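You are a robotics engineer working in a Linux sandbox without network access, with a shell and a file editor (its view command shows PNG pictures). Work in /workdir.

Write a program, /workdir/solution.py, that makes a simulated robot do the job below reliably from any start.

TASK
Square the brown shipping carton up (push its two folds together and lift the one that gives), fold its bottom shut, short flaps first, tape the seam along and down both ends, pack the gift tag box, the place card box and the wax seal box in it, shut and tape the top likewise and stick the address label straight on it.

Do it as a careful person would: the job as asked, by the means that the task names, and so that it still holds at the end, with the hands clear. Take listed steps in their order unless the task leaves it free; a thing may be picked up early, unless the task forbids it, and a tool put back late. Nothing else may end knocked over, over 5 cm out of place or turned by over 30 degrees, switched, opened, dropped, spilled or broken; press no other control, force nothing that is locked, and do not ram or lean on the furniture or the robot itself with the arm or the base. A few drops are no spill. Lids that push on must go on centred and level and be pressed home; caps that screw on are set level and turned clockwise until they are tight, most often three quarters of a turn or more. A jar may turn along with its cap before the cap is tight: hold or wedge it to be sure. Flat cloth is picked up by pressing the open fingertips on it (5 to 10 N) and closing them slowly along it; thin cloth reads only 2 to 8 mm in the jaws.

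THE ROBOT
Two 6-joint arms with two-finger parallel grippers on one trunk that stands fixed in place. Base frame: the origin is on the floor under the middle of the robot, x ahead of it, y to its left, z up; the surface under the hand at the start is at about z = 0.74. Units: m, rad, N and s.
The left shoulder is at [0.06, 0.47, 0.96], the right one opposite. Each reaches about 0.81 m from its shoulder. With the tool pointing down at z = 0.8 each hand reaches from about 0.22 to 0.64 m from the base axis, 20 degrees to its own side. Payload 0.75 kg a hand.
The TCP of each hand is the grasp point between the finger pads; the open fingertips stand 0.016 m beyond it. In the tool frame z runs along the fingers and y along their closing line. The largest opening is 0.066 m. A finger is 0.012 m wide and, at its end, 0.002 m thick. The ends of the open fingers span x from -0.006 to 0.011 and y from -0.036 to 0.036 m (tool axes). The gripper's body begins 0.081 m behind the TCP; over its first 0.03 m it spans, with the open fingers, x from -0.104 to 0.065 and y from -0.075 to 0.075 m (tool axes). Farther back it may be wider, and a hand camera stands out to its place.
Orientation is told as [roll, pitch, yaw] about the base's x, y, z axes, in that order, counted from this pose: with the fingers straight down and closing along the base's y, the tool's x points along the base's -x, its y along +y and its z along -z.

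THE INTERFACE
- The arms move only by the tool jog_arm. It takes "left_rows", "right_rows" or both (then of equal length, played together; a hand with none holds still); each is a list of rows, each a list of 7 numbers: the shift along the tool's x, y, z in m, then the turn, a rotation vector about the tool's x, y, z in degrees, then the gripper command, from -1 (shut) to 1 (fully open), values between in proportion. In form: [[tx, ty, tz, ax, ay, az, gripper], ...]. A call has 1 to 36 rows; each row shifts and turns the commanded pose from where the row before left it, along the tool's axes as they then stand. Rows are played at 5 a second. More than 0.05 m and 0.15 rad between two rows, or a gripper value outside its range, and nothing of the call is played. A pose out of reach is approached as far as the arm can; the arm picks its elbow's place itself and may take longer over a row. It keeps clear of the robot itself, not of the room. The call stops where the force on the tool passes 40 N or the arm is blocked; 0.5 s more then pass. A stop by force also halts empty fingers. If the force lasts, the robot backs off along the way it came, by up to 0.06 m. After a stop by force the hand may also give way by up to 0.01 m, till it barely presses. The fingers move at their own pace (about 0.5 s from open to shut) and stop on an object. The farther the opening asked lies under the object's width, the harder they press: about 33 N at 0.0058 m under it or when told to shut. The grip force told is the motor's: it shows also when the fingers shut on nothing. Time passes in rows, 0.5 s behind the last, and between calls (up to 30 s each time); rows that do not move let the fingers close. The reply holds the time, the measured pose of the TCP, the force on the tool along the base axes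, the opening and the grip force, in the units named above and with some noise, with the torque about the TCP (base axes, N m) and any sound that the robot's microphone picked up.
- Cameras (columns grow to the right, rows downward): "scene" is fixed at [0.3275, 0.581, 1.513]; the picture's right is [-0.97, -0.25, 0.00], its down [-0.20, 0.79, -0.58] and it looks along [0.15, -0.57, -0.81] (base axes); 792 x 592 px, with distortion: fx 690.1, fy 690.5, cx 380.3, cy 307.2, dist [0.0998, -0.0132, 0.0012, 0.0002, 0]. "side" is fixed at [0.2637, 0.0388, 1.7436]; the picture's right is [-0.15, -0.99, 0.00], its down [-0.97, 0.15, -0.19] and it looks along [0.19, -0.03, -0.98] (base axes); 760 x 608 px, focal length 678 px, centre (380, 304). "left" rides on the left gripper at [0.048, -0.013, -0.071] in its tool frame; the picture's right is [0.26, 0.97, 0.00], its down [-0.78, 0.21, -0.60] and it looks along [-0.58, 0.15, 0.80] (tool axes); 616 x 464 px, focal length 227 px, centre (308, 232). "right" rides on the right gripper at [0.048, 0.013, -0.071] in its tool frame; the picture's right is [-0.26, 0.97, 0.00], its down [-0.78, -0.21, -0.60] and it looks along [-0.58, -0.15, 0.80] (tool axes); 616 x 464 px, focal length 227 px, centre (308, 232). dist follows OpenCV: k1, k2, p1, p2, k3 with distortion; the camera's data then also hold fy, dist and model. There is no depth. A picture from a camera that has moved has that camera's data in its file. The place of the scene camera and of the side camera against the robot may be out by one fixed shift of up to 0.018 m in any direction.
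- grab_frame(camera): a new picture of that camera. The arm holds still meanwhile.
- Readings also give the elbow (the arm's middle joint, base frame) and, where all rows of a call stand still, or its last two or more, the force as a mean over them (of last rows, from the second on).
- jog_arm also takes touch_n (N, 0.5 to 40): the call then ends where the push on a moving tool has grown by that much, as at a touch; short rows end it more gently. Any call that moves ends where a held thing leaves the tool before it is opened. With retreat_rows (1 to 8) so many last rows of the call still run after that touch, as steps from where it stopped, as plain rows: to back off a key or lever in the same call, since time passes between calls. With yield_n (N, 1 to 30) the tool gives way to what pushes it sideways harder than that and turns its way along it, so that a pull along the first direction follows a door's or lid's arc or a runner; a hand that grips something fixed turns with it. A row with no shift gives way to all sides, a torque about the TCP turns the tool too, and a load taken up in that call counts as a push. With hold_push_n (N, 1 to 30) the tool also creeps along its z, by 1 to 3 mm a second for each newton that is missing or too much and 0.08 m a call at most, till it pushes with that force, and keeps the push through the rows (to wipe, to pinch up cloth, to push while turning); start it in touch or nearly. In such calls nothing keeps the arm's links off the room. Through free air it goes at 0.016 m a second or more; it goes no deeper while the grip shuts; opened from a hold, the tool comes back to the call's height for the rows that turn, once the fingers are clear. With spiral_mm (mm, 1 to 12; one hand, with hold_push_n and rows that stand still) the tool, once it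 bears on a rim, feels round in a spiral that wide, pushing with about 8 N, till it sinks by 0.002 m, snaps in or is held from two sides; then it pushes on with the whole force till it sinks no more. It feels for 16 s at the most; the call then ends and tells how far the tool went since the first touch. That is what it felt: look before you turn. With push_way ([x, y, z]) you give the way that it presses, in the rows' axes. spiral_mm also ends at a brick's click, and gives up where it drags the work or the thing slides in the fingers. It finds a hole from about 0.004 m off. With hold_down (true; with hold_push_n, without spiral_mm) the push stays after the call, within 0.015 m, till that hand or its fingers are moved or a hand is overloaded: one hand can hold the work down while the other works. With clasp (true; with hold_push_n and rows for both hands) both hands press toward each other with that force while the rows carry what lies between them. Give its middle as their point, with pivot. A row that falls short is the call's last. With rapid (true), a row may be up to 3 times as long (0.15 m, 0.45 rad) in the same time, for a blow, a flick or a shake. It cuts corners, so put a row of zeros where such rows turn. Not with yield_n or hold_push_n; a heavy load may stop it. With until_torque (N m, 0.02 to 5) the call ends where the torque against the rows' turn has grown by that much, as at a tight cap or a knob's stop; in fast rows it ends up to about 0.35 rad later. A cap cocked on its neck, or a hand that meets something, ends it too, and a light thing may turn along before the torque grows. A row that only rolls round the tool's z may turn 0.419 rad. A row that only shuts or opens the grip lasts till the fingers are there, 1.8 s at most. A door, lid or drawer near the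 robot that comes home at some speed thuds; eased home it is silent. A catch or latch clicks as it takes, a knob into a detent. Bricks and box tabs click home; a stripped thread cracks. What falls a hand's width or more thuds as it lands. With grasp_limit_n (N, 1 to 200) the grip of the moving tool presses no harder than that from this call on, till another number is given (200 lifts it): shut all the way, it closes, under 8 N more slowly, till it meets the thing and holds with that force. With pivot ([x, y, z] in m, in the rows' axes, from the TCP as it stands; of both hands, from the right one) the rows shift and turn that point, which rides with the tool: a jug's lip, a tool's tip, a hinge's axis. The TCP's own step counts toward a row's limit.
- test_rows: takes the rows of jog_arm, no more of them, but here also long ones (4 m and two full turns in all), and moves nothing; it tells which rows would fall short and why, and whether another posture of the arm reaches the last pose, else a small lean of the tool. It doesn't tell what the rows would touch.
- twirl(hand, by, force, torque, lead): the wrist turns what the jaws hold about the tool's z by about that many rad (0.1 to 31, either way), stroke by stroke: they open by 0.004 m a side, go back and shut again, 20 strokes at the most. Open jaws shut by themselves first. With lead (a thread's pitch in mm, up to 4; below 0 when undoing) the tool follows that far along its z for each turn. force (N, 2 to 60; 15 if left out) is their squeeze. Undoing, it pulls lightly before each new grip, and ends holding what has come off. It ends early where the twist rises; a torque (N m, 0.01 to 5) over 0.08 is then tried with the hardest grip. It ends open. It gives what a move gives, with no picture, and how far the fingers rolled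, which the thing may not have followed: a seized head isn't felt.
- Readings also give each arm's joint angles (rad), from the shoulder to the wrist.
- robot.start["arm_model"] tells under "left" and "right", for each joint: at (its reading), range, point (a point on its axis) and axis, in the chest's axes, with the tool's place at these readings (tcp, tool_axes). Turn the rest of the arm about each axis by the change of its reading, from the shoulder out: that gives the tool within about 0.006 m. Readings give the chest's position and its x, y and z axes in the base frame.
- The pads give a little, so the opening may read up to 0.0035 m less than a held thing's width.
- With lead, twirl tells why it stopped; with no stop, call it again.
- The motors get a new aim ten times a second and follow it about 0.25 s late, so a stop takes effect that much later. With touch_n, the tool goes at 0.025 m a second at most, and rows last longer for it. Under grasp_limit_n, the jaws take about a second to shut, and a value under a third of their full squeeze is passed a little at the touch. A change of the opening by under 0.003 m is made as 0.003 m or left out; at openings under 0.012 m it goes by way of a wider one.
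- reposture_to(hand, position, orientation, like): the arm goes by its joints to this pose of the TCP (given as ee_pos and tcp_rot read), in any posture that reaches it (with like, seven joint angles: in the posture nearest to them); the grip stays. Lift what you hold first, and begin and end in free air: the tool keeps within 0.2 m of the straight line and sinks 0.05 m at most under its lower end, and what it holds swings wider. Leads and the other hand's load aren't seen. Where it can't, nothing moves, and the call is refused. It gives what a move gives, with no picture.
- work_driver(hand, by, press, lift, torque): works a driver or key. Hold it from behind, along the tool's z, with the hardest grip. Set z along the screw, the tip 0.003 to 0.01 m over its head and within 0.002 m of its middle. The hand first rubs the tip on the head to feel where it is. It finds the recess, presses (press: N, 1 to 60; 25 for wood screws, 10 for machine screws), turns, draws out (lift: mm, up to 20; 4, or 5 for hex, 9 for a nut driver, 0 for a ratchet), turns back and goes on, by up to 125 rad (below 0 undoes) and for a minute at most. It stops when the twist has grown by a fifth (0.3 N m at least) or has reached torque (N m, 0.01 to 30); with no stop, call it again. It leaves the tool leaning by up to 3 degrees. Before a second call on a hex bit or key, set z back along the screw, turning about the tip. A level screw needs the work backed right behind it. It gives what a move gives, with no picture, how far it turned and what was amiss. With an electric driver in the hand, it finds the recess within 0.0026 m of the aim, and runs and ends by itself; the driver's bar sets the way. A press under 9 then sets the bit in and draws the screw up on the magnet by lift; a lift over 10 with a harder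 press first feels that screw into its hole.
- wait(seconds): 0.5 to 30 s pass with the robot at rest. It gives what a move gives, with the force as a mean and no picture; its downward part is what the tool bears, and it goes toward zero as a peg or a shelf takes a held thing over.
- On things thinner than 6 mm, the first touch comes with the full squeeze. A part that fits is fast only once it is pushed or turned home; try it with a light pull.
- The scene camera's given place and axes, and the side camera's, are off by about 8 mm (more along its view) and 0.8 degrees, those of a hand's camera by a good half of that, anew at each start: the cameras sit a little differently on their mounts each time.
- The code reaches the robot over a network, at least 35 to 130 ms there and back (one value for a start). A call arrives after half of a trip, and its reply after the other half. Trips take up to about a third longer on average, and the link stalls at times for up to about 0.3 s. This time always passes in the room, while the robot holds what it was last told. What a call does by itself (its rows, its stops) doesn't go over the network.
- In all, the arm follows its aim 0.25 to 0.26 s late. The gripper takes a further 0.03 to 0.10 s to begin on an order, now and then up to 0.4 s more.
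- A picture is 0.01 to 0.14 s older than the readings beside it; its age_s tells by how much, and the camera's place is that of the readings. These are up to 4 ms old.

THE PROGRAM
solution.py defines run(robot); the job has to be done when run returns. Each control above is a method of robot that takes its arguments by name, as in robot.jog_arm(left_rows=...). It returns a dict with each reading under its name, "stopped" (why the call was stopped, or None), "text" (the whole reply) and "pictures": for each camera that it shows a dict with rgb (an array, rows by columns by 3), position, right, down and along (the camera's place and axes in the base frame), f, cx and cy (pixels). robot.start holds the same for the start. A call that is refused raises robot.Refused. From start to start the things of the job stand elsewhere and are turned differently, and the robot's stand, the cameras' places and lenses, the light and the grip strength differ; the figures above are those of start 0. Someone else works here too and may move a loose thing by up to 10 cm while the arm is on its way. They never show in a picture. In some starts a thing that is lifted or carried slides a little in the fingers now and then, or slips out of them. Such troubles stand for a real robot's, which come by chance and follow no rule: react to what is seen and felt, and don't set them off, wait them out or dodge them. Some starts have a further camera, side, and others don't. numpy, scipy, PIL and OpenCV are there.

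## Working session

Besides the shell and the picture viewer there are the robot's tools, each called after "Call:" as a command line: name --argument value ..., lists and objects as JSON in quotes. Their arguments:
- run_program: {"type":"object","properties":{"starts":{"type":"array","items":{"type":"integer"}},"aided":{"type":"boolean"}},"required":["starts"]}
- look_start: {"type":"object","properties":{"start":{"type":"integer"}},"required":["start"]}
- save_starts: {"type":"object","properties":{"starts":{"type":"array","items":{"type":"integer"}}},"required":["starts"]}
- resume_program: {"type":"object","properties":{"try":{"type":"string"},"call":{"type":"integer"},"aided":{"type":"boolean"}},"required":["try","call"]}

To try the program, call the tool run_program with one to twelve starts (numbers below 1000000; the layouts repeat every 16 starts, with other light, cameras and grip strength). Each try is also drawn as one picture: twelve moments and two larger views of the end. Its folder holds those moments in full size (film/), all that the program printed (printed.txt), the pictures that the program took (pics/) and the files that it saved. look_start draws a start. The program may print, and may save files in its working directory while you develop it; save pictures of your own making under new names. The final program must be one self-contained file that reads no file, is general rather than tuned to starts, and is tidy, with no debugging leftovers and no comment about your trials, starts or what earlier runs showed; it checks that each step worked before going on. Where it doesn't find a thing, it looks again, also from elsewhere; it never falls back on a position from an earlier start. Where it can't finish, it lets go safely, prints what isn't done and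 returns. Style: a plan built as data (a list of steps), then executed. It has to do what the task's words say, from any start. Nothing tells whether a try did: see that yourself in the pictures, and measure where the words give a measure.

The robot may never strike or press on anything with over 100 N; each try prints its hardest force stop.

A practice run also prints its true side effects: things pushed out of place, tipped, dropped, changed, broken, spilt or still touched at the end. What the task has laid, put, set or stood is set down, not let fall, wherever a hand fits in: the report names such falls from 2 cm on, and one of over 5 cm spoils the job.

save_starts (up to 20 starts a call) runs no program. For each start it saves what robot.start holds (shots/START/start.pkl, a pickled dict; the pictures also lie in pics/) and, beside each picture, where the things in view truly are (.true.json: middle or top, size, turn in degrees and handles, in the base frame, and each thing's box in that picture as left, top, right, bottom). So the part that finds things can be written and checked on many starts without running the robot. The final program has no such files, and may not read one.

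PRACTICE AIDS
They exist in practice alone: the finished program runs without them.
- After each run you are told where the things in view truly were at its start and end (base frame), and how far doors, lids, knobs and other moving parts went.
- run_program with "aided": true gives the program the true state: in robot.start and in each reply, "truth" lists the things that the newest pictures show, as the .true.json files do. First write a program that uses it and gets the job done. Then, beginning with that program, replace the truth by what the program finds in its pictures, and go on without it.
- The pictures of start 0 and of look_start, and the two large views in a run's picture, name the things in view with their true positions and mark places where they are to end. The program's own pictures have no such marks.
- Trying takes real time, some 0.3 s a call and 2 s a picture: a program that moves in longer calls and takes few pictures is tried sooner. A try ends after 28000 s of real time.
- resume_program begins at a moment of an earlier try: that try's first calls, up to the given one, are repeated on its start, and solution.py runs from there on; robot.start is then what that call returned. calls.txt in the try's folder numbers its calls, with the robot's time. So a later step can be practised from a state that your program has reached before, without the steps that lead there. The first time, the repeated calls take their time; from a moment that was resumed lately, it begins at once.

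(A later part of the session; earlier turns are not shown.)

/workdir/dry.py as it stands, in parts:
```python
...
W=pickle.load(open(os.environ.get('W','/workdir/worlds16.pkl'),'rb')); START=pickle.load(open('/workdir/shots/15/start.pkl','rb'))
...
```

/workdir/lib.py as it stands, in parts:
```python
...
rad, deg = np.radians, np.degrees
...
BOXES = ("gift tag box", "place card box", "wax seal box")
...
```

```bash
cd /workdir && cat src/m_label.py src/y_plan.py src/z_dev.py dry.py grid.py
```

```text
# ---------------------------------------------------------------- the address label

def label_axes(ahead, slope, swing, roll):
    """The hand's axes with the label's end between the pads: it runs ahead and down, and the hand is swung in its plane."""
    R = aim(slant(ahead, slope), roll * np.cross(ahead, EZ))
    return rot(roll * rad(swing) * R[:, 1]) @ R


def label_place(carton):
    """The label's frame on the near top flap, along the seam."""
    return Pose(carton.top - 0.04 * carton.w, carton.level.R @ rot(-SQUARE * EZ))


def laying_path(carton, swing, roll):
    """The label's far end comes down first and the rest follows it; then the fingers draw back."""
    steps = ((-0.013, 0.09), (-0.013, 0.055), (-0.013, 0.04), (-0.0244, 0.009), (-0.045, 0.009), (-0.06, 0.012), (-0.08, 0.04))
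    return [tips_at(label_place(carton)((0, along, height)), label_axes(carton.u, 55, swing, roll)) for along, height in steps]


def smoothing_path(carton, lean):
    """The fingertips press the label's far end, its middle and its near end."""
    def press(along, force, height):
        touch = pressing(label_place(carton)(along * EY), EZ, aim(slant(-carton.u, lean), -carton.u))
        return [touch + height * EZ, touch, touch.pushing(-force * EZ), touch, touch + height * EZ]

    far, middle, near = press(0.028, 6, 0.012), press(0.003, 9, 0.008), press(-0.026, 6, 0.025)
    return [far[0] + (0.05 * EZ + 0.01 * carton.u)] + far + middle + [middle[1] + 0.025 * EZ] + near + [near[-1] + 0.04 * EZ]


def take_label(cell):
    """The left hand pinches the label's free end and peels it off the feeder."""
    arm, feeder = cell.left, cell.known("label feeder")
    ahead, arm.grip, paths = feeder.pose.R[:, 1], grip_for(0.03), []
    options = [(slope, swing, roll) for swing in (0, -25, 25) for slope in (55, 45) for roll in (1, -1)
               if Way(arm, [laying_path(cell.carton, swing, roll)]).ease > 0.1]
    for option in options:
        grasp = tips_at(feeder.pose((0, -0.072, 0.0765)), label_axes(ahead, *option))
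        paths.append([grasp + (0.06 * EZ - 0.03 * ahead), grasp + -0.028 * ahead, grasp, grasp + 0.006 * EZ,
                      grasp + (0.03 * EZ - 0.01 * ahead), grasp + 0.09 * EZ])
    way = Way(arm, paths, cell.obstacles("label feeder"))
    cell.approach("label feeder", way)
    cell.move({arm: way.path[2]}, 0.04)
    arm.grip = -1.0
    cell.move({arm: way.path[3]}, 0.008)
    cell.stay([arm], 3)
    cell.move({arm: way.path[4:]}, 0.04)
    cell.label_hold = options[way.choice][1:]
    ribbon = arm.pose([(x, 0, z) for x in (-0.004, 0.004, 0.012) for z in (0.02, 0.024, 0.028)])
    if agreement([cell.look("left")], is_white, ribbon).mean() < 0.2:
        raise Trouble("the label is not in the fingers")
    cell.carry(arm, "label")


def stick_label(cell):
    """The left hand lays the label on the top; the right one presses it on, and holds it while the left one lets go."""
    left, right = cell.left, cell.right
    carton = cell.known("carton")
    if not left.carried:
        take_label(cell)
    lay = Way(left, [laying_path(carton, *cell.label_hold)])
    cell.approach("carton", lay)
    cell.move({left: lay.path[2:4]}, 0.03)
    right.grip = grip_for(0.02)
    press = Way(right, [smoothing_path(cell.carton, lean) for lean in (12, 22, 32, 42)])
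    cell.begin(press)
    cell.move({right: press.path[2:9]}, 0.035)
    cell.release([left], 0.012)
    cell.move({left: lay.path[4:]}, 0.03)
    cell.move({right: press.path[9:]}, 0.04)
    cell.watch(carton.top)
    views = cell.views()
    carton = cell.locate(cell.carton, views=views)
    label, support = Thing("label", label_place(carton)).fitted(views, WIDE)
    if support < SEEN or label.pose.gap(label_place(carton))[1] > rad(10):
        raise Trouble("the label does not lie straight on the top")
# ---------------------------------------------------------------- the job

PLAN = [
    ("set the cameras and the arms against the mat", calibrate),
    ("find the things", survey),
    ("lift the flat carton's fold", lift_fold),
    ("square the carton up", bend_square),
    ("stand it with its bottom up", roll_up, "upturned"),
    ("fold the bottom's short flaps", fold_short_flaps),
    ("fold the bottom's long flaps", fold_long_flaps),
    ("tape the bottom", tape_seam),
    ("tip the carton over", tip_over),
    ("stand it upright", roll_up, "upright"),
    *((f"pack the {name}", pack, name) for name in BOXES),
    ("fold the top's short flaps", fold_short_flaps),
    ("fold the top's long flaps", fold_long_flaps),
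    ("tape the top", tape_seam),
    ("stick the address label on", stick_label),
]
TRIES = 4


def attempt(cell, text, step, *arguments):
    """Carries a step out, anew after any trouble. Returns whether it came off."""
    for _ in range(TRIES):
        try:
            step(cell, *arguments)
            return True
        except (Trouble, cell.robot.Refused) as trouble:
            print(f"Trying to {text}: {trouble}")
            with suppress(Trouble, cell.robot.Refused):
                cell.recover()
    return False


def leave(cell):
    """Sets down what is still carried, and takes the hands clear."""
    for arm in cell.arms.values():
        if arm.carried in cell.things:
            put_back(cell, arm)
    if cell.things:
        cell.travel({arm: parked(arm) for arm in cell.arms.values()})


def run(robot):
    cell = Cell(robot)
    failed = next((k for k, step in enumerate(PLAN) if not attempt(cell, *step)), None)
    attempt(cell, "take the hands clear", leave)
    print("The job is done." if failed is None else "Not done: " + "; ".join(text for text, *_ in PLAN[failed:]) + ".")
# ---- dev harness
import os, sys, pickle, time
np.set_printoptions(precision=4, suppress=True, linewidth=200)
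LOG=[]; TRUTH={}; NCALL=[0]
def short(n): return n.replace('brown shipping carton','C').replace(' ','_')
class Spy:
    def __init__(s,robot): s._r=robot; s.start=robot.start; s.Refused=robot.Refused; s.rig=None; s.note(robot.start)
    def note(s,rep):
        for t in rep.get('truth',[]): TRUTH[short(t['name'])]=dict(t,call=NCALL[0])
    def __getattr__(s,name):
        def f(**kw):
            rep=getattr(s._r,name)(**kw); NCALL[0]+=1; s.note(rep)
            if rep['stopped']: print(f'[{NCALL[0]}] STOP',rep['stopped'][:110])
            extra=[l for l in rep['text'].split('\n') if not l.startswith(('stops so far','t:','left_','right_','chest','left joints','right joints','stopped','taken'))]
            if extra: print(f'[{NCALL[0]}]   >>',extra)
            LOG.append(dict(n=NCALL[0],name=name,state=state(s.rig) if s.rig else None,kw={k:v for k,v in kw.items() if not k.endswith('_rows')},hands=[k[:-5] for k in kw if k.endswith('_rows')],
                rep={k:v for k,v in rep.items() if k!='pictures'},
                cams={k:{a:b for a,b in c.items() if a!='rgb'} for k,c in rep.get('pictures',{}).items()},
                arms={h:dict(aim=a.aim.copy(),trend=a.trend.copy(),bias=a.bias.copy(),cmd=(a.command.p,a.command.R),err=a.error.copy(),load=a.load,push=a.push.copy()) for h,a in s.rig.arms.items()} if s.rig else None))
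            for k,c in rep.get('pictures',{}).items():
                os.makedirs('im',exist_ok=True); cv2.imwrite(f'im/{NCALL[0]:03d}_{k}.png',np.asarray(c['rgb'])[...,::-1])
            return rep
        return f
def plain(o):
    if isinstance(o,Arm): return {'@':'ArmRef','hand':o.hand}
    if type(o).__name__ in globals() and hasattr(o,'__dict__'): return {'@':type(o).__name__,**{k:plain(v) for k,v in o.__dict__.items()}}
    if isinstance(o,dict): return {k:plain(v) for k,v in o.items()}
    if isinstance(o,(list,tuple)): return type(o)(plain(v) for v in o)
    return o
def unplain(o,rig=None):
    if isinstance(o,dict):
        if o.get('@')=='ArmRef': return rig.arms[o['hand']]
        if '@' in o:
            x=object.__new__(globals()[o['@']]); x.__dict__.update({k:unplain(v,rig) for k,v in o.items() if k!='@'}); return x
        return {k:unplain(v,rig) for k,v in o.items()}
    if isinstance(o,(list,tuple)): return type(o)(unplain(v,rig) for v in o)
    return o
def state(rig):
    return pickle.loads(pickle.dumps(dict(n=NCALL[0],truth=TRUTH,arms={h:plain(a.__dict__) for h,a in rig.arms.items()},rig=plain({k:v for k,v in rig.__dict__.items() if k not in('robot','reply','arms','left','right')}))))
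def checkpoint(rig,name):
    pickle.dump(state(rig),open(f'ck_{name}.pkl','wb')); print(f'== checkpoint {name} call {NCALL[0]} t={rig.reply.get("t")}')
def restore(robot,path):
    if isinstance(path,tuple):
        import glob
        d=glob.glob(f'/workdir/runs/{path[0]:03d}_*')[0]; e=[e for e in pickle.load(open(d+'/log.pkl','rb')) if e['n']==path[1]][0]
        st=e.get('state')
        if st is None:
            st=pickle.load(open(sorted(glob.glob(d+'/ck_*.pkl'))[0],'rb')); st['n']=e['n']
            for h,a in e['arms'].items(): st['arms'][h].update(aim=a['aim'],trend=a['trend'],bias=a['bias'],command=plain(Pose(*a['cmd'])),push=a['push'],load=a['load'])
    else: st=pickle.load(open(path,'rb'))
    rig=object.__new__(Cell); rig.things={}; rig.robot=robot; rig.arms={}; rig.reply=robot.start if robot else {}
    for h,d in st['arms'].items():
        a=object.__new__(Arm); a.point=TIP; a.held=[]; a.adrift=False; a.__dict__.update(unplain(d)); rig.arms[h]=a
    rig.left,rig.right=rig.arms['left'],rig.arms['right']; rig.__dict__.update(unplain(st['rig'],rig)); NCALL[0]=st['n']; TRUTH.update(st['truth'])
    if robot and 'left_ee_pos' in robot.start and robot.start.get('t'):
        for a in rig.arms.values(): a.read(robot.start)
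    return rig
def say(rig,tag,*arms):
    for a in arms or rig.arms.values():
        p,g=a.pose,a.goal
        print(f"[{NCALL[0]} t={rig.reply['t']}] {tag} {a.hand[0]} tip{np.round(p(TIP),3)} e{np.round((p(TIP)-g(TIP))*1e3,1)} r{np.round(deg(rotvec(p.R@g.R.T)),1)} F{a.force} gap{a.opening}")
def tcarton(tag=''):
    c=TRUTH.get('C_inside'); n=max(v['call'] for v in TRUTH.values())
    print('   ',tag,c['top'],c['yaw'],' '.join(f"{k[2:].replace('_flap','').replace('_bottom','B').replace('_top','T').replace('_wall','W')}={v['now']:.0f}" for k,v in sorted(TRUTH.items()) if 'now' in v and v['call']>=n-1))
def draw(view,blocks,col=(255,0,0),k=1,im=None):
    if im is None: im=cv2.resize(view.rgb[...,::-1],None,fx=k,fy=k,interpolation=cv2.INTER_CUBIC)
    for pose,half in blocks:
        P=pose(CORNERS*half)
        if view.depth(P).min()<0.005: continue
        uv=np.int32(((view.project(P)+0.5)*k-0.5)*16)
        for i in range(8):
            for j in range(i):
                if np.sum(CORNERS[i]!=CORNERS[j])==1: cv2.line(im,tuple(uv[i]),tuple(uv[j]),col,1,cv2.LINE_AA,4)
    return im
def crop(view,im,centre,size,k=1,out=480):
    uv=(view.project(centre)+0.5)*k; r=size/2*view.f[0]/view.depth(centre)*k
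    M=np.array([[out/2/r,0,out/2-uv[0]*out/2/r],[0,out/2/r,out/2-uv[1]*out/2/r]])
    return cv2.warpAffine(im,M,(out,out),flags=cv2.INTER_CUBIC)
def snap(rig,*names):
    return [rig.look(n) for n in names or rig.fixed]
def run(robot):
    sys.stdout=open('out.txt','w',buffering=1)
    spy=Spy(robot)
    rig=restore(spy,RESUME) if RESUME else Cell(spy)
    spy.rig=rig
    try: main(rig)
    except Exception as e:
        import traceback; traceback.print_exc(file=sys.stdout)
    finally: pickle.dump(LOG,open('log.pkl','wb'))
RESUME=None
def ortho(view,origin,a,b,ra,rb,k=3000,grid=0.01):
    A=np.arange(ra[0],ra[1],1/k); B=np.arange(rb[1],rb[0],-1/k)
    P=origin+A[None,:,None]*a+B[:,None,None]*b
    uv=view.project(P).astype(np.float32); im=cv2.remap(np.ascontiguousarray(view.rgb[...,::-1]),uv[...,0],uv[...,1],cv2.INTER_CUBIC)
    if grid:
        ov=im.copy()
        for t in np.arange(np.ceil(ra[0]/grid),ra[1]/grid):
            x=int((t*grid-ra[0])*k); cv2.line(ov,(x,0),(x,im.shape[0]),(255,0,0) if t%5 else (0,0,255),1)
            if t%2==0: cv2.putText(im,f'{t*grid*1000:.0f}',(x-12,12),0,0.4,(0,0,255)); cv2.putText(ov,f'{t*grid*1000:.0f}',(x-12,12),0,0.4,(0,0,255))
        for t in np.arange(np.ceil(rb[0]/grid),rb[1]/grid):
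            y=int((rb[1]-t*grid)*k); cv2.line(ov,(0,y),(im.shape[1],y),(255,0,0) if t%5 else (0,0,255),1)
            if t%2==0: cv2.putText(im,f'{t*grid*1000:.0f}',(0,y+4),0,0.4,(0,0,255)); cv2.putText(ov,f'{t*grid*1000:.0f}',(0,y+4),0,0.4,(0,0,255))
        im=cv2.addWeighted(im,0.7,ov,0.3,0)
    return im

SHOTS=[]
def shot(rig,name,centre,size=0.2,tag='',out=380,flip=False):
    v=rig.look(name); im=crop(v,np.ascontiguousarray(v.rgb[...,::-1]),np.asarray(centre,float),size,1,out)
    if flip: im=np.ascontiguousarray(im[::-1,::-1])
    cv2.putText(im,f'{NCALL[0]} {tag}',(4,16),0,0.5,(0,0,255),2); SHOTS.append(im)
    S=SHOTS+[np.zeros_like(im)]*(-len(SHOTS)%4); cv2.imwrite('shots.png',np.vstack([np.hstack(S[i:i+4]) for i in range(0,len(S),4)])); return v
def lying(x): return level(x)+CARD*EZ
def tilt(d,t): return d*np.sin(rad(t))-EZ*np.cos(rad(t))
def show(views,blocks,centre,size=0.45,tag='',out=380):
    for v in views:
        im=crop(v,draw(v,blocks,k=2),np.asarray(centre,float),size,2,out)
        cv2.putText(im,f'{NCALL[0]} {tag}',(4,16),0,0.5,(0,0,255),2); SHOTS.append(im)
    S=SHOTS+[np.zeros_like(im)]*(-len(SHOTS)%4); cv2.imwrite('shots.png',np.vstack([np.hstack(S[i:i+4]) for i in range(0,len(S),4)]))
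def cs(c): return f'{c.stance} {np.round(c.x[:2],4)} {np.round(deg(c.x[2:]),1)}'
def keep(views,name): pickle.dump([plain({k:v for k,v in dict(name=w.name,rgb=w.rgb,f=w.f,c=w.c,dist=w.dist,pose=w.pose,white=w.white).items()}) for w in views],open(f'views_{name}.pkl','wb'))
def kept(path):
    out=[]
    for d in unplain(pickle.load(open(path,'rb'))): out.append(View(d['name'],dict(rgb=d['rgb'],f=d['f'][0],fy=d['f'][1],cx=d['c'][0],cy=d['c'][1],dist=d['dist']),d['pose'],d['white']))
    return out

def gun_err(cell,tag,c=None,off=vec(0.0055,-0.003,0)):
    g=TRUTH['red_tape_gun']; L=cell.left; P=L.pose@GUN_HOLD.inv(); c=c or cell.carton
    h=vec(*g['handles'][0])-g['centre']; a=lambda v: deg(np.arctan2(v[2],-v@c.u)); d=a(h)-a(P.R@vec(-0.0934,-0.0173,0))
    roller=vec(*g['centre'])+off+P.R@rot(-rad(d)*EZ)@vec(0.1375,-0.0505,0); loc=lambda p: np.round(c.level.R.T@(p-c.top)*1e3).astype(int)
    print(f'[{NCALL[0]}] {tag} lean',round(a(-P.R[:,0])),'+',round(d,1),'roller',loc(P(ROLLER)),loc(roller),'skew',round(g['yaw']-deg(c.x[2])),'F',np.round(c.level.R.T@L.force),'gap',L.opening,'C',TRUTH['C']['centre'][:2],TRUTH['C']['yaw'])
def qs(q): return np.round(deg(q)).astype(int)
# kinematic dry run of the whole plan on saved layouts: arms reach their aim exactly, perception returns what is expected
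import sys,os,io,pickle,time
import lib
from lib import *
from functools import partial
W=pickle.load(open(os.environ.get('W','/workdir/worlds16.pkl'),'rb')); START=pickle.load(open('/workdir/shots/15/start.pkl','rb'))
class Refused(Exception): pass
class Fake:
    start=START; Refused=Refused; t=0
    def rep(s):
        r=dict(stopped=None,text='',t=round(s.t,1),heard='')
        for h,a in s.cell.arms.items():
            p=forward(h,a.aim); r[h+'_ee_pos']=p.p; r[h+'_tcp_rot']=Rotation.from_matrix(p.R@DOWN).as_euler('xyz')
            r[h+'_joint angles']=np.insert(a.aim,2,0); r[h+'_finger_gap']=s.width; r[h+'_wrist_force']=[0,0,0]
        return r
    def jog_arm(s,**k): s.t+=0.6+0.2*len(k.get('left_rows') or k.get('right_rows')); return s.rep()
    def wait(s,seconds): s.t+=seconds; return s.rep()
    def reposture_to(s,**k): return s.rep()
class Dry(Cell):
    def look(s,n): s.pics+=1
    def views(s,*n): s.pics+=len(n) or 4; return [0]
    def spot(s,views,guesses,within=0): return guesses[0],0.9
    def approach(s,name,*ways):
        if name in KINDS: s.robot.width=KINDS[name].width
        s.target=name; super().approach(name,*ways)
    def play(s,tracks,**o):
        n=max(len(t) for t in tracks.values()); fixed=s.obstacles('carton','board',s.target)
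        for k in list(range(0,n,3))+[n-1]:
            qs={a:(tracks[a][min(k,len(tracks[a])-1)][0] if a in tracks else a.aim) for a in s.arms.values()}; B={a:arm_blocks(a,q) for a,q in qs.items()}
            for a in tracks:
                q=qs[a]; note(s,'q3'+a.hand[0],deg(q[2])); note(s,'lim',deg(min((q-Q_LOW).min(),(Q_HIGH-q).min()))); note(s,'body',1e3*clearance(B[a][:-1],fixed[:1])); note(s,'obst',1e3*clearance(B[a],fixed[1:]),lambda:who(a,B[a],{n:t.blocks() for n,t in s.things.items() if n not in('carton','board',s.target,a.carried)}|dict(leaf=fixed[1:2])))
            note(s,'arms',1e3*clearance(B[s.left],B[s.right]),lambda:who(s.left,B[s.left],{f'r{j}':[b] for j,b in enumerate(B[s.right])}))
        super().play(tracks,**o)
def who(a,B,T):
    n=min(T,key=lambda n:clearance(B,T[n])); return f'{a.hand[0]}{np.argmin([clearance([b],T[n]) for b in B])}/{n[:5]}'
def note(s,k,v,f=None):
    if v<s.low.get(k,1e9):
        s.low[k]=v
        if v<WARN[k]:
            fr=sys._getframe(1)
            while fr.f_code.co_name in('play','glide','move','swing','stay','travel','begin','approach','settle','gl','watch','locate','sync','grip','pinch','release'): last=fr.f_code.co_name; fr=fr.f_back
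            s.who[k]=f'[{f() if f else ""} {last}:{fr.f_lineno}]'
Carton.fitted=lambda s,*a:(s,0.9); Thing.fitted=lambda s,*a:(s,0.9)
lib.seen_inside=lambda *a:True; lib.tape_shares=lambda *a:(1,1,1); lib.agreement=lambda *a:np.ones(1)
for f in ('slide','push_slanted'):
    def wrapd(f,g):
        def h(cell,*a,**k): cell.tags.append(f if f=='slide' else f'push{a[1]:.2f}'); return g(cell,*a,**k)
        return h
    setattr(lib,f,wrapd(f,getattr(lib,f)))
_gl=lib.gun_legs
def gl(c,a,h): r=_gl(c,a,h); note(CELL[0],'-askew',-r[1]*10); return r
lib.gun_legs=gl; CELL=[None]
WARN=dict(q3l=41,q3r=41,lim=6,body=3,obst=4,arms=6); WARN['-askew']=-15
def dry(s,verbose):
    w=W[s]; robot=Fake(); robot.width=0; cell=robot.cell=CELL[0]=Dry(robot); cell.mat=w['mat']; cell.pics=0; cell.target=None
    for a in cell.arms.values(): a.aim=a.q=parked(a); a.command=forward(a.hand,a.aim)
    cell.things={n:Carton('lying',x) if n=='carton' else Thing(n).at(x) for n,x in w.items() if n!='mat'}
    b=np.array([w[n] for n in BOXES]); cell.things['board']=Thing('board').at(np.r_[b[:,:2].mean(0),b[0,2]])
    out=[]; t=time.time()
    for k,(text,step,*args) in list(enumerate(PLAN+[('leave',leave)]))[2:]:
        cell.low={}; cell.who={}; cell.tags=[]; err=None
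        try: step(cell,*args)
        except Trouble as e:
            import traceback; err=f'{e} @'+'<'.join(f'{f.name}:{f.lineno}' for f in traceback.extract_tb(sys.exc_info()[2])[:0:-1][:4])
        bad=' '.join(f'{n}={v:.0f}{cell.who.get(n,"")}' for n,v in cell.low.items() if v<WARN[n] or verbose)
        c=cell.carton.x; where=f'({c[0]:.2f},{c[1]:.2f},{deg(c[2]):.0f})' if cell.tags or step is roll_up else ''
        if bad or err or where: out.append(f'{k}:{step.__name__[:10]}{where}{"".join("+"+t for t in cell.tags)} {bad}'+(f' FAIL {err}' if err else ''))
        if err: break
    return f'#{s} t={robot.t:.0f} p={cell.pics} cpu={time.time()-t:.0f} '+(' | ' if not verbose else '\n').join(out)
if __name__=='__main__':
    from multiprocessing import Pool
    S=[int(a) for a in sys.argv[1:] if a[0]!='-'] or list(W)
    with Pool(2) as p:
        for r in p.imap(partial(dry,verbose='-v' in sys.argv),S): print(r,flush=True)
from dry import *
def mk(s=15):
    w=W[s]; robot=Fake(); robot.width=0; cell=robot.cell=CELL[0]=Dry(robot); cell.mat=w['mat']; cell.low={}; cell.who={}
    for a in cell.arms.values(): a.aim=a.q=parked(a)
    return cell
def table(title,f,xs,ys,yaws):
    print(title,'| y=',ys,'| yaws',yaws)
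    for x in xs: print(f' x={x:.2f} ',' | '.join(' '.join(f(x,y,rad(a)) for y in ys) for a in yaws))
def e(w): return '--' if w.path is None else f'{min(99,max(-9,w.ease*100)):2.0f}'
```

```bash
cd /workdir && cat src/d_models.py
```

```text
# ---------------------------------------------------------------- colours

def is_card(f):
    return (f[..., 1] < -0.05) & (f[..., 1] > -0.33) & (f[..., 2] > 0.08) & (f[..., 2] - f[..., 1] > 0.2)


def is_tape(f):
    return (f[..., 2] > 0.42) & (f[..., 1] < -0.12) & (f[..., 2] > -1.25 * f[..., 1])


def is_carton(f):
    return is_card(f) | is_tape(f)


def is_red(f):
    return (f[..., 1] < -0.33) & (f[..., 2] < -0.4 * f[..., 1]) & (f[..., 2] > -0.08)


def is_amber(f):
    return (f[..., 1] < -0.15) & (f[..., 2] > 0.28) & (f[..., 2] > -1.1 * f[..., 1])


def is_dark(f):
    return (f[..., 0] < -0.45) & (np.abs(f[..., 1]) < 0.13) & (f[..., 2] < 0.08) & (f[..., 2] > -0.3)


def is_white(f):
    return (f[..., 0] > -0.3) & (np.abs(f[..., 1]) < 0.1) & (np.abs(f[..., 2]) < 0.12)


def tint(f, hue):
    """How strongly a colour shows that hue: about 1 on it, 0 on grey and on other hues."""
    along, across = f[..., 1:] @ hue / (hue @ hue), f[..., 1:] @ (hue[::-1] * (1, -1)) / (hue @ hue)
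    return np.maximum(0, along - 2 * np.maximum(0, np.abs(across) - 0.12 * along))


def red_edge(inner, outer):
    return is_red(inner) & ~is_red(outer)


def amber_edge(inner, outer):
    return is_amber(inner) & (outer[..., 2] - outer[..., 1] < 0.6 * (inner[..., 2] - inner[..., 1]))


def card_edge(inner, outer):
    return is_carton(inner) & ((outer[..., 2] - outer[..., 1] < 0.16) | ((outer[..., 1] < -0.36) & ~is_tape(outer)))


def dark_edge(inner, outer):
    return is_dark(inner) & ((outer[..., 0] - inner[..., 0] > 0.4) | (np.abs(outer[..., 1]) > 0.2))


def white_edge(inner, outer):
    return is_white(inner) & ((inner[..., 0] - outer[..., 0] > 0.35) | (norm(outer[..., 1:] - inner[..., 1:], axis=-1) > 0.15))


# ---------------------------------------------------------------- fitting models to pictures

CORNERS = np.array([[x, y, z] for x in (-1, 1) for y in (-1, 1) for z in (-1, 1)], float)
NEAR, WIDE = (0.01, 0.005, 0.003), (0.02, 0.01, 0.005, 0.003)       # how far edges are sought, round by round


def span(x, y, z):
    """The block, a pose and half sizes, between so much and so much on each axis."""
    low, high = np.array([x, y, z], float).T
    return Pose((low + high) / 2), (high - low) / 2


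def placed(pose, blocks):
    return [(pose @ p, half) for p, half in blocks]


def corners(blocks):
    return [pose(CORNERS * half) for pose, half in blocks]


def surface(blocks, step):
    """Points spread over the middle planes of flat blocks."""
    def spread(half):
        return np.linspace(-half + 0.003, half - 0.003, max(2, round(2 * half / step)))

    return np.vstack([pose(table_grid(spread(half[0]), spread(half[1]), 0).reshape(-1, 3)) for pose, half in blocks])


def drum(radius, *heights):
    """The corners of a disc or a cylinder about the z axis."""
    return np.array([radius * heading(a) + z * EZ for z in heights for a in np.arange(0, 2 * np.pi, np.pi / 16)])


def level(x):
    """The frame on the table at x[:2], turned by x[2]."""
    return Pose(vec(x[0], x[1], TABLE), rot(x[2] * EZ))


def outline(view, solids, step):
    """Points on the outline that convex solids show together. Each lies between two of their corners, counted through
    all solids: returns these, how far between them, and the place and the outward normal in the picture."""
    mask, ends, parts, first = view.hidden.copy(), [np.zeros((0, 2), int)], [np.zeros(0)], 0
    for solid in solids:
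        if view.depth(solid).min() > 0.005:
            hull = view.cover(solid, mask)
            hull = np.r_[hull, hull[0]]
            way = np.r_[0, np.cumsum(norm(np.diff(solid[hull], axis=0), axis=1))]
            edge, part = np.divmod(np.interp(np.arange(step / 2, way[-1], step), way, np.arange(len(hull))), 1)
            ends.append(first + np.column_stack([hull[edge.astype(int)], hull[edge.astype(int) + 1]]))
            parts.append(part)
        first += len(solid)
    ends, parts, points = np.vstack(ends), np.concatenate(parts)[:, None], np.vstack(solids)
    a, b = points[ends[:, 0]], points[ends[:, 1]]
    uv = view.project(a + parts * (b - a))
    along = view.project(a + (parts + 0.01) * (b - a)) - uv
    n = along[:, ::-1] * (1, -1) / (norm(along, axis=1, keepdims=True) + 1e-12)
    free = view.inside(uv, 4) & (view.sample(uv + 2 * n, mask) + view.sample(uv + 4 * n, mask) + view.sample(uv - 3 * n, view.hidden) == 0)
    return ends[free], parts[free], uv[free], n[free]


def edge_marks(view, uv, n, reach, gate):
    """Which of these edge points are found in the picture, and where. gate(inner, outer) tells an edge by its colours."""
    d, f, seen = view.profile(uv, n, reach + 2.5, view.stack)
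    seen &= view.sample(uv[:, None] + d[None, :, None] * n[:, None], view.hidden) == 0
    good = gate(f[:, :-10, :3], f[:, 10:, :3]) & seen[:, :-10] & seen[:, 10:]
    slope = norm(f[:, 6:-4, 3:] - f[:, 4:-6, 3:], axis=-1)
    off, height = peak(d[5:-5], slope * good / (1 + (d[5:-5] / (1.5 * reach)) ** 2))
    return height > 4, uv + off[:, None] * n


def fit_outline(views, model, x0, spread, reaches, step):
    """Fits model(x), a list of (gate, convex solids), to the views. Returns x and the share of its outline that was found."""
    x, spread, marks = np.array(x0, float), np.asarray(spread) + 1e-6, []

    def misses(x):
        points = [np.vstack(solids) for _, solids in model(x)]
        return np.concatenate([((view.project(points[k][ends[:, 0]] * (1 - parts) + points[k][ends[:, 1]] * parts) - uv) * n).sum(1) / px
                               for view, k, ends, parts, uv, n, px in marks])

    for reach in reaches:
        marks, offered = [], 8
        for k, (gate, solids) in enumerate(model(x)):
            for view in views:
                ends, parts, uv, n = outline(view, solids, step)
                if len(ends):
                    px = float(np.clip(round(reach * view.f[0] / np.median(view.depth(np.vstack(solids)[ends[:, 0]]))), 2, 30))
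                    found, uv = edge_marks(view, uv, n, px, gate)
                    marks.append((view, k, ends[found], parts[found], uv[found], n[found], max(0.6, px / 5)))
                    offered += len(ends)
        if sum(len(mark[2]) for mark in marks) < 8:
            return np.array(x0, float), 0.0
        x = x0 + least_squares(lambda y: np.r_[0.6 * soften(misses(x0 + y * spread)), y], (x - x0) / spread, max_nfev=15).x * spread
    return x, np.sum(np.abs(misses(x)) < 1.5) / offered


def agreement(views, test, points):
    """For each point, the mean over the views of: 1 where its colour passes the test, 0 where it is unseen, else -0.3."""
    total = 0
    for view in views:
        if test not in view.maps:
            view.maps[test] = cv2.GaussianBlur(np.float32((1.3 * test(view.stack[..., :3]) - 0.3) * (view.hidden == 0)), (0, 0), 1.5)
        uv = view.project(points)
        total = total + view.sample(uv, view.maps[test]) * view.inside(uv) * (view.depth(points) > 0.02)
    return total / len(views)


def search(views, patches, places, yaws):
    """For each yaw, the score and the place and yaw near it at which patches, [(colour test, points)], fall best on their colours."""
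    def best(places, yaw):
        scores = np.mean([agreement(views, test, places[:, None] + points @ rot(yaw * EZ).T).mean(1) for test, points in patches], 0)
        return scores.max(), np.r_[places[scores.argmax(), :2], yaw]

    for score, x in sorted((best(places, yaw) for yaw in yaws), key=lambda found: -found[0])[:6]:
        for size in (1, 0.5, 0.25):
            shifts = np.arange(-2, 3) * 0.008 * size
            near = table_grid(x[0] + shifts, x[1] + shifts, TABLE).reshape(-1, 3)
            score, x = max((best(near, x[2] + k * rad(6) * size) for k in (0, -1, 1)), key=lambda found: found[0])
        yield score, x


def find(views, guesses, places):
    """Looks for a thing, in any of the guessed states, at these places. Returns the best fit and its support."""
    found = [(score, guess.at(x)) for guess in guesses for score, x in search(views, guess.patches(), places, guess.yaws)]
    return max((thing.fitted(views, WIDE) for _, thing in sorted(found, key=lambda f: -f[0])[:6]), key=lambda fit: fit[1])


# ---------------------------------------------------------------- the carton

LENGTH, WIDTH, HEIGHT, CARD, FLAP = 0.21, 0.15, 0.091, 0.0035, 0.076
SQUARE = np.pi / 2


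def carton_blocks(pose, shear, flaps):
    """The carton's walls and flaps. Its frame lies in the middle of the first wall's inner face: x toward the second
    wall, y along the creases, z into the carton. shear is 90 degrees when square; flaps[end][wall] is 0 for a flap in
    line with its wall and 90 degrees for a shut one."""
    side = WIDTH * vec(np.cos(shear), 0, np.sin(shear))
    creases = [-LENGTH / 2 * EX, LENGTH / 2 * EX, LENGTH / 2 * EX + side, -LENGTH / 2 * EX + side]
    blocks = []
    for k in range(4):
        a, b = creases[k], creases[(k + 1) % 4]
        x = unit(b - a)
        z = vec(-x[2], 0, x[0])
        wall = pose @ Pose((a + b) / 2 - CARD / 2 * z, np.column_stack([x, EY, z]))
        wide, high = (LENGTH / 2, HEIGHT / 2) if k % 2 == 0 else (WIDTH / 2, HEIGHT / 2 - 0.004)
        blocks.append((wall, vec(wide, high, CARD / 2)))
        for end, sign in enumerate((-1, 1)):
            flap = wall @ Pose(sign * high * EY, rot(sign * flaps[end][k] * EX)) @ Pose(sign * FLAP / 2 * EY)
            blocks.append((flap, vec(wide - (0.002 if k % 2 == 0 else 0.005), FLAP / 2, CARD / 2)))
    return blocks


class Carton:
    """Where and how the carton is. It is "lying" on a long wall, "upturned" on its top flaps, "tipped" on a long wall
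    with its bottom shut, or "upright". x holds its place, the heading of its length, its shear and the angles of the four
    flaps that are toward the robot or up: lower or near, right, upper or far, and left."""
    name, yaws = "carton", rad(np.arange(-130, -29, 20))

    def __init__(self, stance, x):
        self.stance, self.x = stance, np.r_[x, np.zeros(8 - len(x))]
        self.shear, self.flaps = self.x[3], self.x[4:]
        self.level = level(self.x)                      # on the table, under the lower wall's or the carton's middle
        self.u, self.w = self.level.R[:, 0], self.level.R[:, 1]
        rim = HEIGHT + (FLAP if stance == "upturned" else CARD / 2)
        self.top = self.level.p + (rim + CARD / 2) * EZ
        if stance in ("lying", "tipped"):
            self.pose = self.level + CARD * EZ
        else:
            half = WIDTH / 2 * vec(np.cos(self.shear), np.sin(self.shear), 0)
            self.pose = self.level @ Pose((rim - HEIGHT / 2) * EZ - half, rot(-SQUARE * EX))

    def at(self, x):
        return Carton(self.stance, np.r_[x[:3], self.x[3:]])

    def sheared(self, degrees):
        return Carton(self.stance, np.r_[self.x[:3], rad(degrees), self.flaps])

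    def folded(self, *degrees):
        return Carton(self.stance, np.r_[self.x[:4], rad(degrees)])

    def blocks(self):
        return carton_blocks(self.pose, self.shear, [self.flaps, [SQUARE * (self.stance in ("tipped", "upright"))] * 4])

    def patches(self):
        return [(is_carton, self.level.inv()(surface(self.blocks(), 0.04)))]

    def hinge(self, k):
        """Standing: the frame in the middle of a flap's crease, with x into the carton and z up."""
        wall, half = self.blocks()[3 * k]
        return Pose(wall(-half[1] * EY), aim(EZ, wall.R[:, 2]))

    def fitted(self, views, reaches=NEAR):
        """The carton near this one whose outline fits the views best, and how much of its outline was found."""
        loose = np.where(self.flaps > rad(80), 0.01, np.where(self.flaps > rad(20), 0.2, 0.06))
        x, support = fit_outline(views, lambda x: [(card_edge, corners(Carton(self.stance, x).blocks()))], self.x,
                                 np.r_[0.01, 0.01, 0.1, 0.1 if self.shear > rad(8) else 0.02, loose], reaches, 0.008)
        return Carton(self.stance, x), support


# ---------------------------------------------------------------- the other things

class Kind:
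    """A rigid thing's parts with the gates of their edges, its patches of colour, its blocks, how high its frame lies and
    how surely so, the yaws at which it is sought, its width in the fingers and its mass."""

    def __init__(self, parts=(), patches=(), blocks=(), height=0.0, loose=0.001, yaws=range(0, 360, 20), width=0.0, mass=0.0):
        self.parts, self.patches, self.blocks, self.height, self.loose = parts, patches, list(blocks), height, loose
        self.yaws, self.width, self.mass = rad(yaws), width, mass


def box_kind(size, hue):
    def is_tinted(f):
        return tint(f, vec(*hue)) > 0.4

    def tinted_edge(inner, outer):
        return tint(inner, vec(*hue)) > 0.2 + 1.5 * tint(outer, vec(*hue))

    block = (Pose(), vec(*size) / 2)
    filling = np.vstack([surface([(Pose(z * EZ), block[1] - 0.003)], 0.012) for z in (-0.008, 0.008)])
    return Kind([(tinted_edge, corners([block]))], [(is_tinted, filling)], [block], size[2] / 2 + 0.005, 0.004,
                range(0, 180, 30), size[0] - 0.002, 0.05)


# The gun's frame lies in the middle of its roll, with x toward its nose, y away from its roller and z up as it lies.
ROLLER, ROLLER_RADIUS = vec(0.104, -0.06, 0), 0.0125
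HANDLE = span((-0.186, -0.059), (-0.0375, -0.0178), (-0.0135, 0.0135))
GUN = Kind([(red_edge, [drum(0.038, 0.0255)]), (red_edge, corners([HANDLE])), (amber_edge, [drum(0.0538, -0.0255, 0.0255)])],
           [(is_red, drum(0.022, 0.0255)[::4]), (is_red, surface([HANDLE], 0.016))],
           [(Pose(R=rot(rad(a) * EZ)), vec(0.05, 0.021, 0.029)) for a in range(0, 180, 45)]
           + [HANDLE, (Pose((0.025, -0.032, 0), rot(rad(-7.3) * EZ)), vec(0.08, 0.02, 0.029)), (Pose(ROLLER), vec(0.012, 0.012, 0.029))],
           0.029, width=0.021, mass=0.4)

# The feeder's frame lies on the table, with y from the label's free end toward the feeder's back.
HOUSING, SHEET = span((-0.0595, 0.0595), (-0.049, 0.058), (0, 0.074)), span((-0.025, 0.025), (-0.083, -0.007), (0.0754, 0.0756))
FEEDER = Kind([(dark_edge, corners([HOUSING])), (white_edge, corners([SHEET]))],
              [(is_dark, np.array([(x, y, 0.074) for x in (-0.042, 0, 0.042) for y in (-0.03, 0.008, 0.04) if x or y > 0])),
               (is_white, surface([span((-0.018, 0.018), (-0.046, -0.012), (0.0755, 0.0755))], 0.012))], [HOUSING])
NOTHING = Kind()
BOXES = ("gift tag box", "place card box", "wax seal box")
KINDS = {"tape gun": GUN, "label feeder": FEEDER, "board": Kind(blocks=[span((-0.11, 0.11), (-0.11, 0.11), (0, 0.008))]),
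         "label": Kind([(white_edge, corners([(Pose(), SHEET[1])]))]),
         "gift tag box": box_kind((0.05, 0.085, 0.032), (-0.25, -0.13)), "place card box": box_kind((0.054, 0.1, 0.03), (0.35, -0.41)),
         "wax seal box": box_kind((0.045, 0.06, 0.036), (0.45, 0.5))}


class Thing:
    """A thing of a kind at a pose."""

    def __init__(self, name, pose=Pose()):
        self.name, self.pose, self.yaws = name, pose, KINDS[name].yaws
        self.x = np.r_[pose.p[:2], np.arctan2(pose.R[1, 0], pose.R[0, 0])]
        self.level = level(self.x)

    def at(self, x):
        return Thing(self.name, level(x) + KINDS[self.name].height * EZ)

    def blocks(self):
        return placed(self.pose, KINDS[self.name].blocks)

    def patches(self):
        return [(test, points + KINDS[self.name].height * EZ) for test, points in KINDS[self.name].patches]

    def fitted(self, views, reaches=NEAR, spread=None):
        """The thing near this one whose outline fits the views best, and how much of its outline was found."""
        def moved(x):
            return self.pose @ Pose(x[:3], rot(x[3:]))

        kind = KINDS[self.name]
        x, support = fit_outline(views, lambda x: [(gate, [moved(x)(solid) for solid in solids]) for gate, solids in kind.parts],
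                                 np.zeros(6), (0.01, 0.01, kind.loose, 0, 0, 0.2) if spread is None else spread, reaches, 0.005)
        return Thing(self.name, moved(x)), support
```

```bash
cd /workdir && ./mk && cat > t.py <<'E'
from dry import *
for s,w in W.items():
    b=np.array([w[n] for n in BOXES]).mean(0)
    f=lambda x: f'({x[0]:.2f},{x[1]:+.2f},{deg(x[2]):4.0f})'
    print(f'{s:2d} mat({w["mat"][0]:.2f},{w["mat"][1]:+.2f}) C',f(w['carton']),'gun',f(w['tape gun']),'feed',f(w['label feeder']),'board',f(b))
E
python3 t.py; cat mk last
```

```text
 0 mat(0.52,+0.10) C (0.44,+0.10, -69) gun (0.58,+0.40, -88) feed (0.42,+0.38, -90) board (0.53,-0.30,  73)
 1 mat(0.61,+0.14) C (0.54,+0.20,-104) gun (0.68,+0.45, -90) feed (0.48,+0.48, -76) board (0.58,-0.28, 154)
 2 mat(0.56,+0.08) C (0.49,+0.14, -82) gun (0.64,+0.39, -90) feed (0.48,+0.34, -79) board (0.47,-0.30,-111)
 3 mat(0.52,+0.09) C (0.45,+0.06, -81) gun (0.59,+0.41, -90) feed (0.38,+0.34, -80) board (0.51,-0.32,  15)
 4 mat(0.48,+0.08) C (0.42,+0.14, -94) gun (0.54,+0.42, -86) feed (0.36,+0.43, -95) board (0.42,-0.30, -39)
 5 mat(0.48,+0.08) C (0.43,+0.08,-103) gun (0.56,+0.39, -90) feed (0.36,+0.34, -73) board (0.47,-0.34, -17)
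 6 mat(0.45,-0.07) C (0.42,+0.01, -95) gun (0.52,+0.26, -88) feed (0.33,+0.26,-118) board (0.43,-0.48,-141)
 7 mat(0.50,+0.03) C (0.44,+0.09, -97) gun (0.57,+0.35, -91) feed (0.35,+0.35, -81) board (0.48,-0.37,  69)
 8 mat(0.45,-0.07) C (0.41,-0.04, -82) gun (0.51,+0.24, -88) feed (0.33,+0.22,-111) board (0.38,-0.49,-111)
 9 mat(0.47,-0.00) C (0.40,+0.03, -60) gun (0.54,+0.28, -90) feed (0.37,+0.26,-100) board (0.42,-0.38,-104)
10 mat(0.51,+0.03) C (0.46,+0.08, -95) gun (0.58,+0.34, -86) feed (0.36,+0.29, -94) board (0.45,-0.36,  53)
11 mat(0.56,+0.04) C (0.49,+0.06, -99) gun (0.64,+0.35, -90) feed (0.47,+0.28, -60) board (0.58,-0.33, -16)
12 mat(0.46,+0.08) C (0.41,+0.12, -83) gun (0.52,+0.38, -87) feed (0.33,+0.38,-108) board (0.38,-0.36,-155)
13 mat(0.52,-0.03) C (0.47,+0.00, -88) gun (0.58,+0.29, -92) feed (0.41,+0.29, -66) board (0.45,-0.42,  62)
14 mat(0.52,-0.02) C (0.48,+0.05, -95) gun (0.60,+0.29, -90) feed (0.41,+0.26,-107) board (0.48,-0.38, -23)
15 mat(0.52,-0.02) C (0.49,+0.03, -87) gun (0.59,+0.29, -90) feed (0.43,+0.26,-103) board (0.53,-0.34,-165)
#!/bin/bash
cd /workdir; cat src/[a-y]_*.py src/z_dev.py > lib.py; cat lib.py "$@" > solution.py; python3 -m py_compile solution.py
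#!/bin/bash
cd /workdir; for d in $(ls -d runs/* | tail -${1:-1}); do echo "## $d"; cut -c1-${W:-200} $d/out.txt; cp $d/shots.png v/s.png 2>/dev/null; done
```

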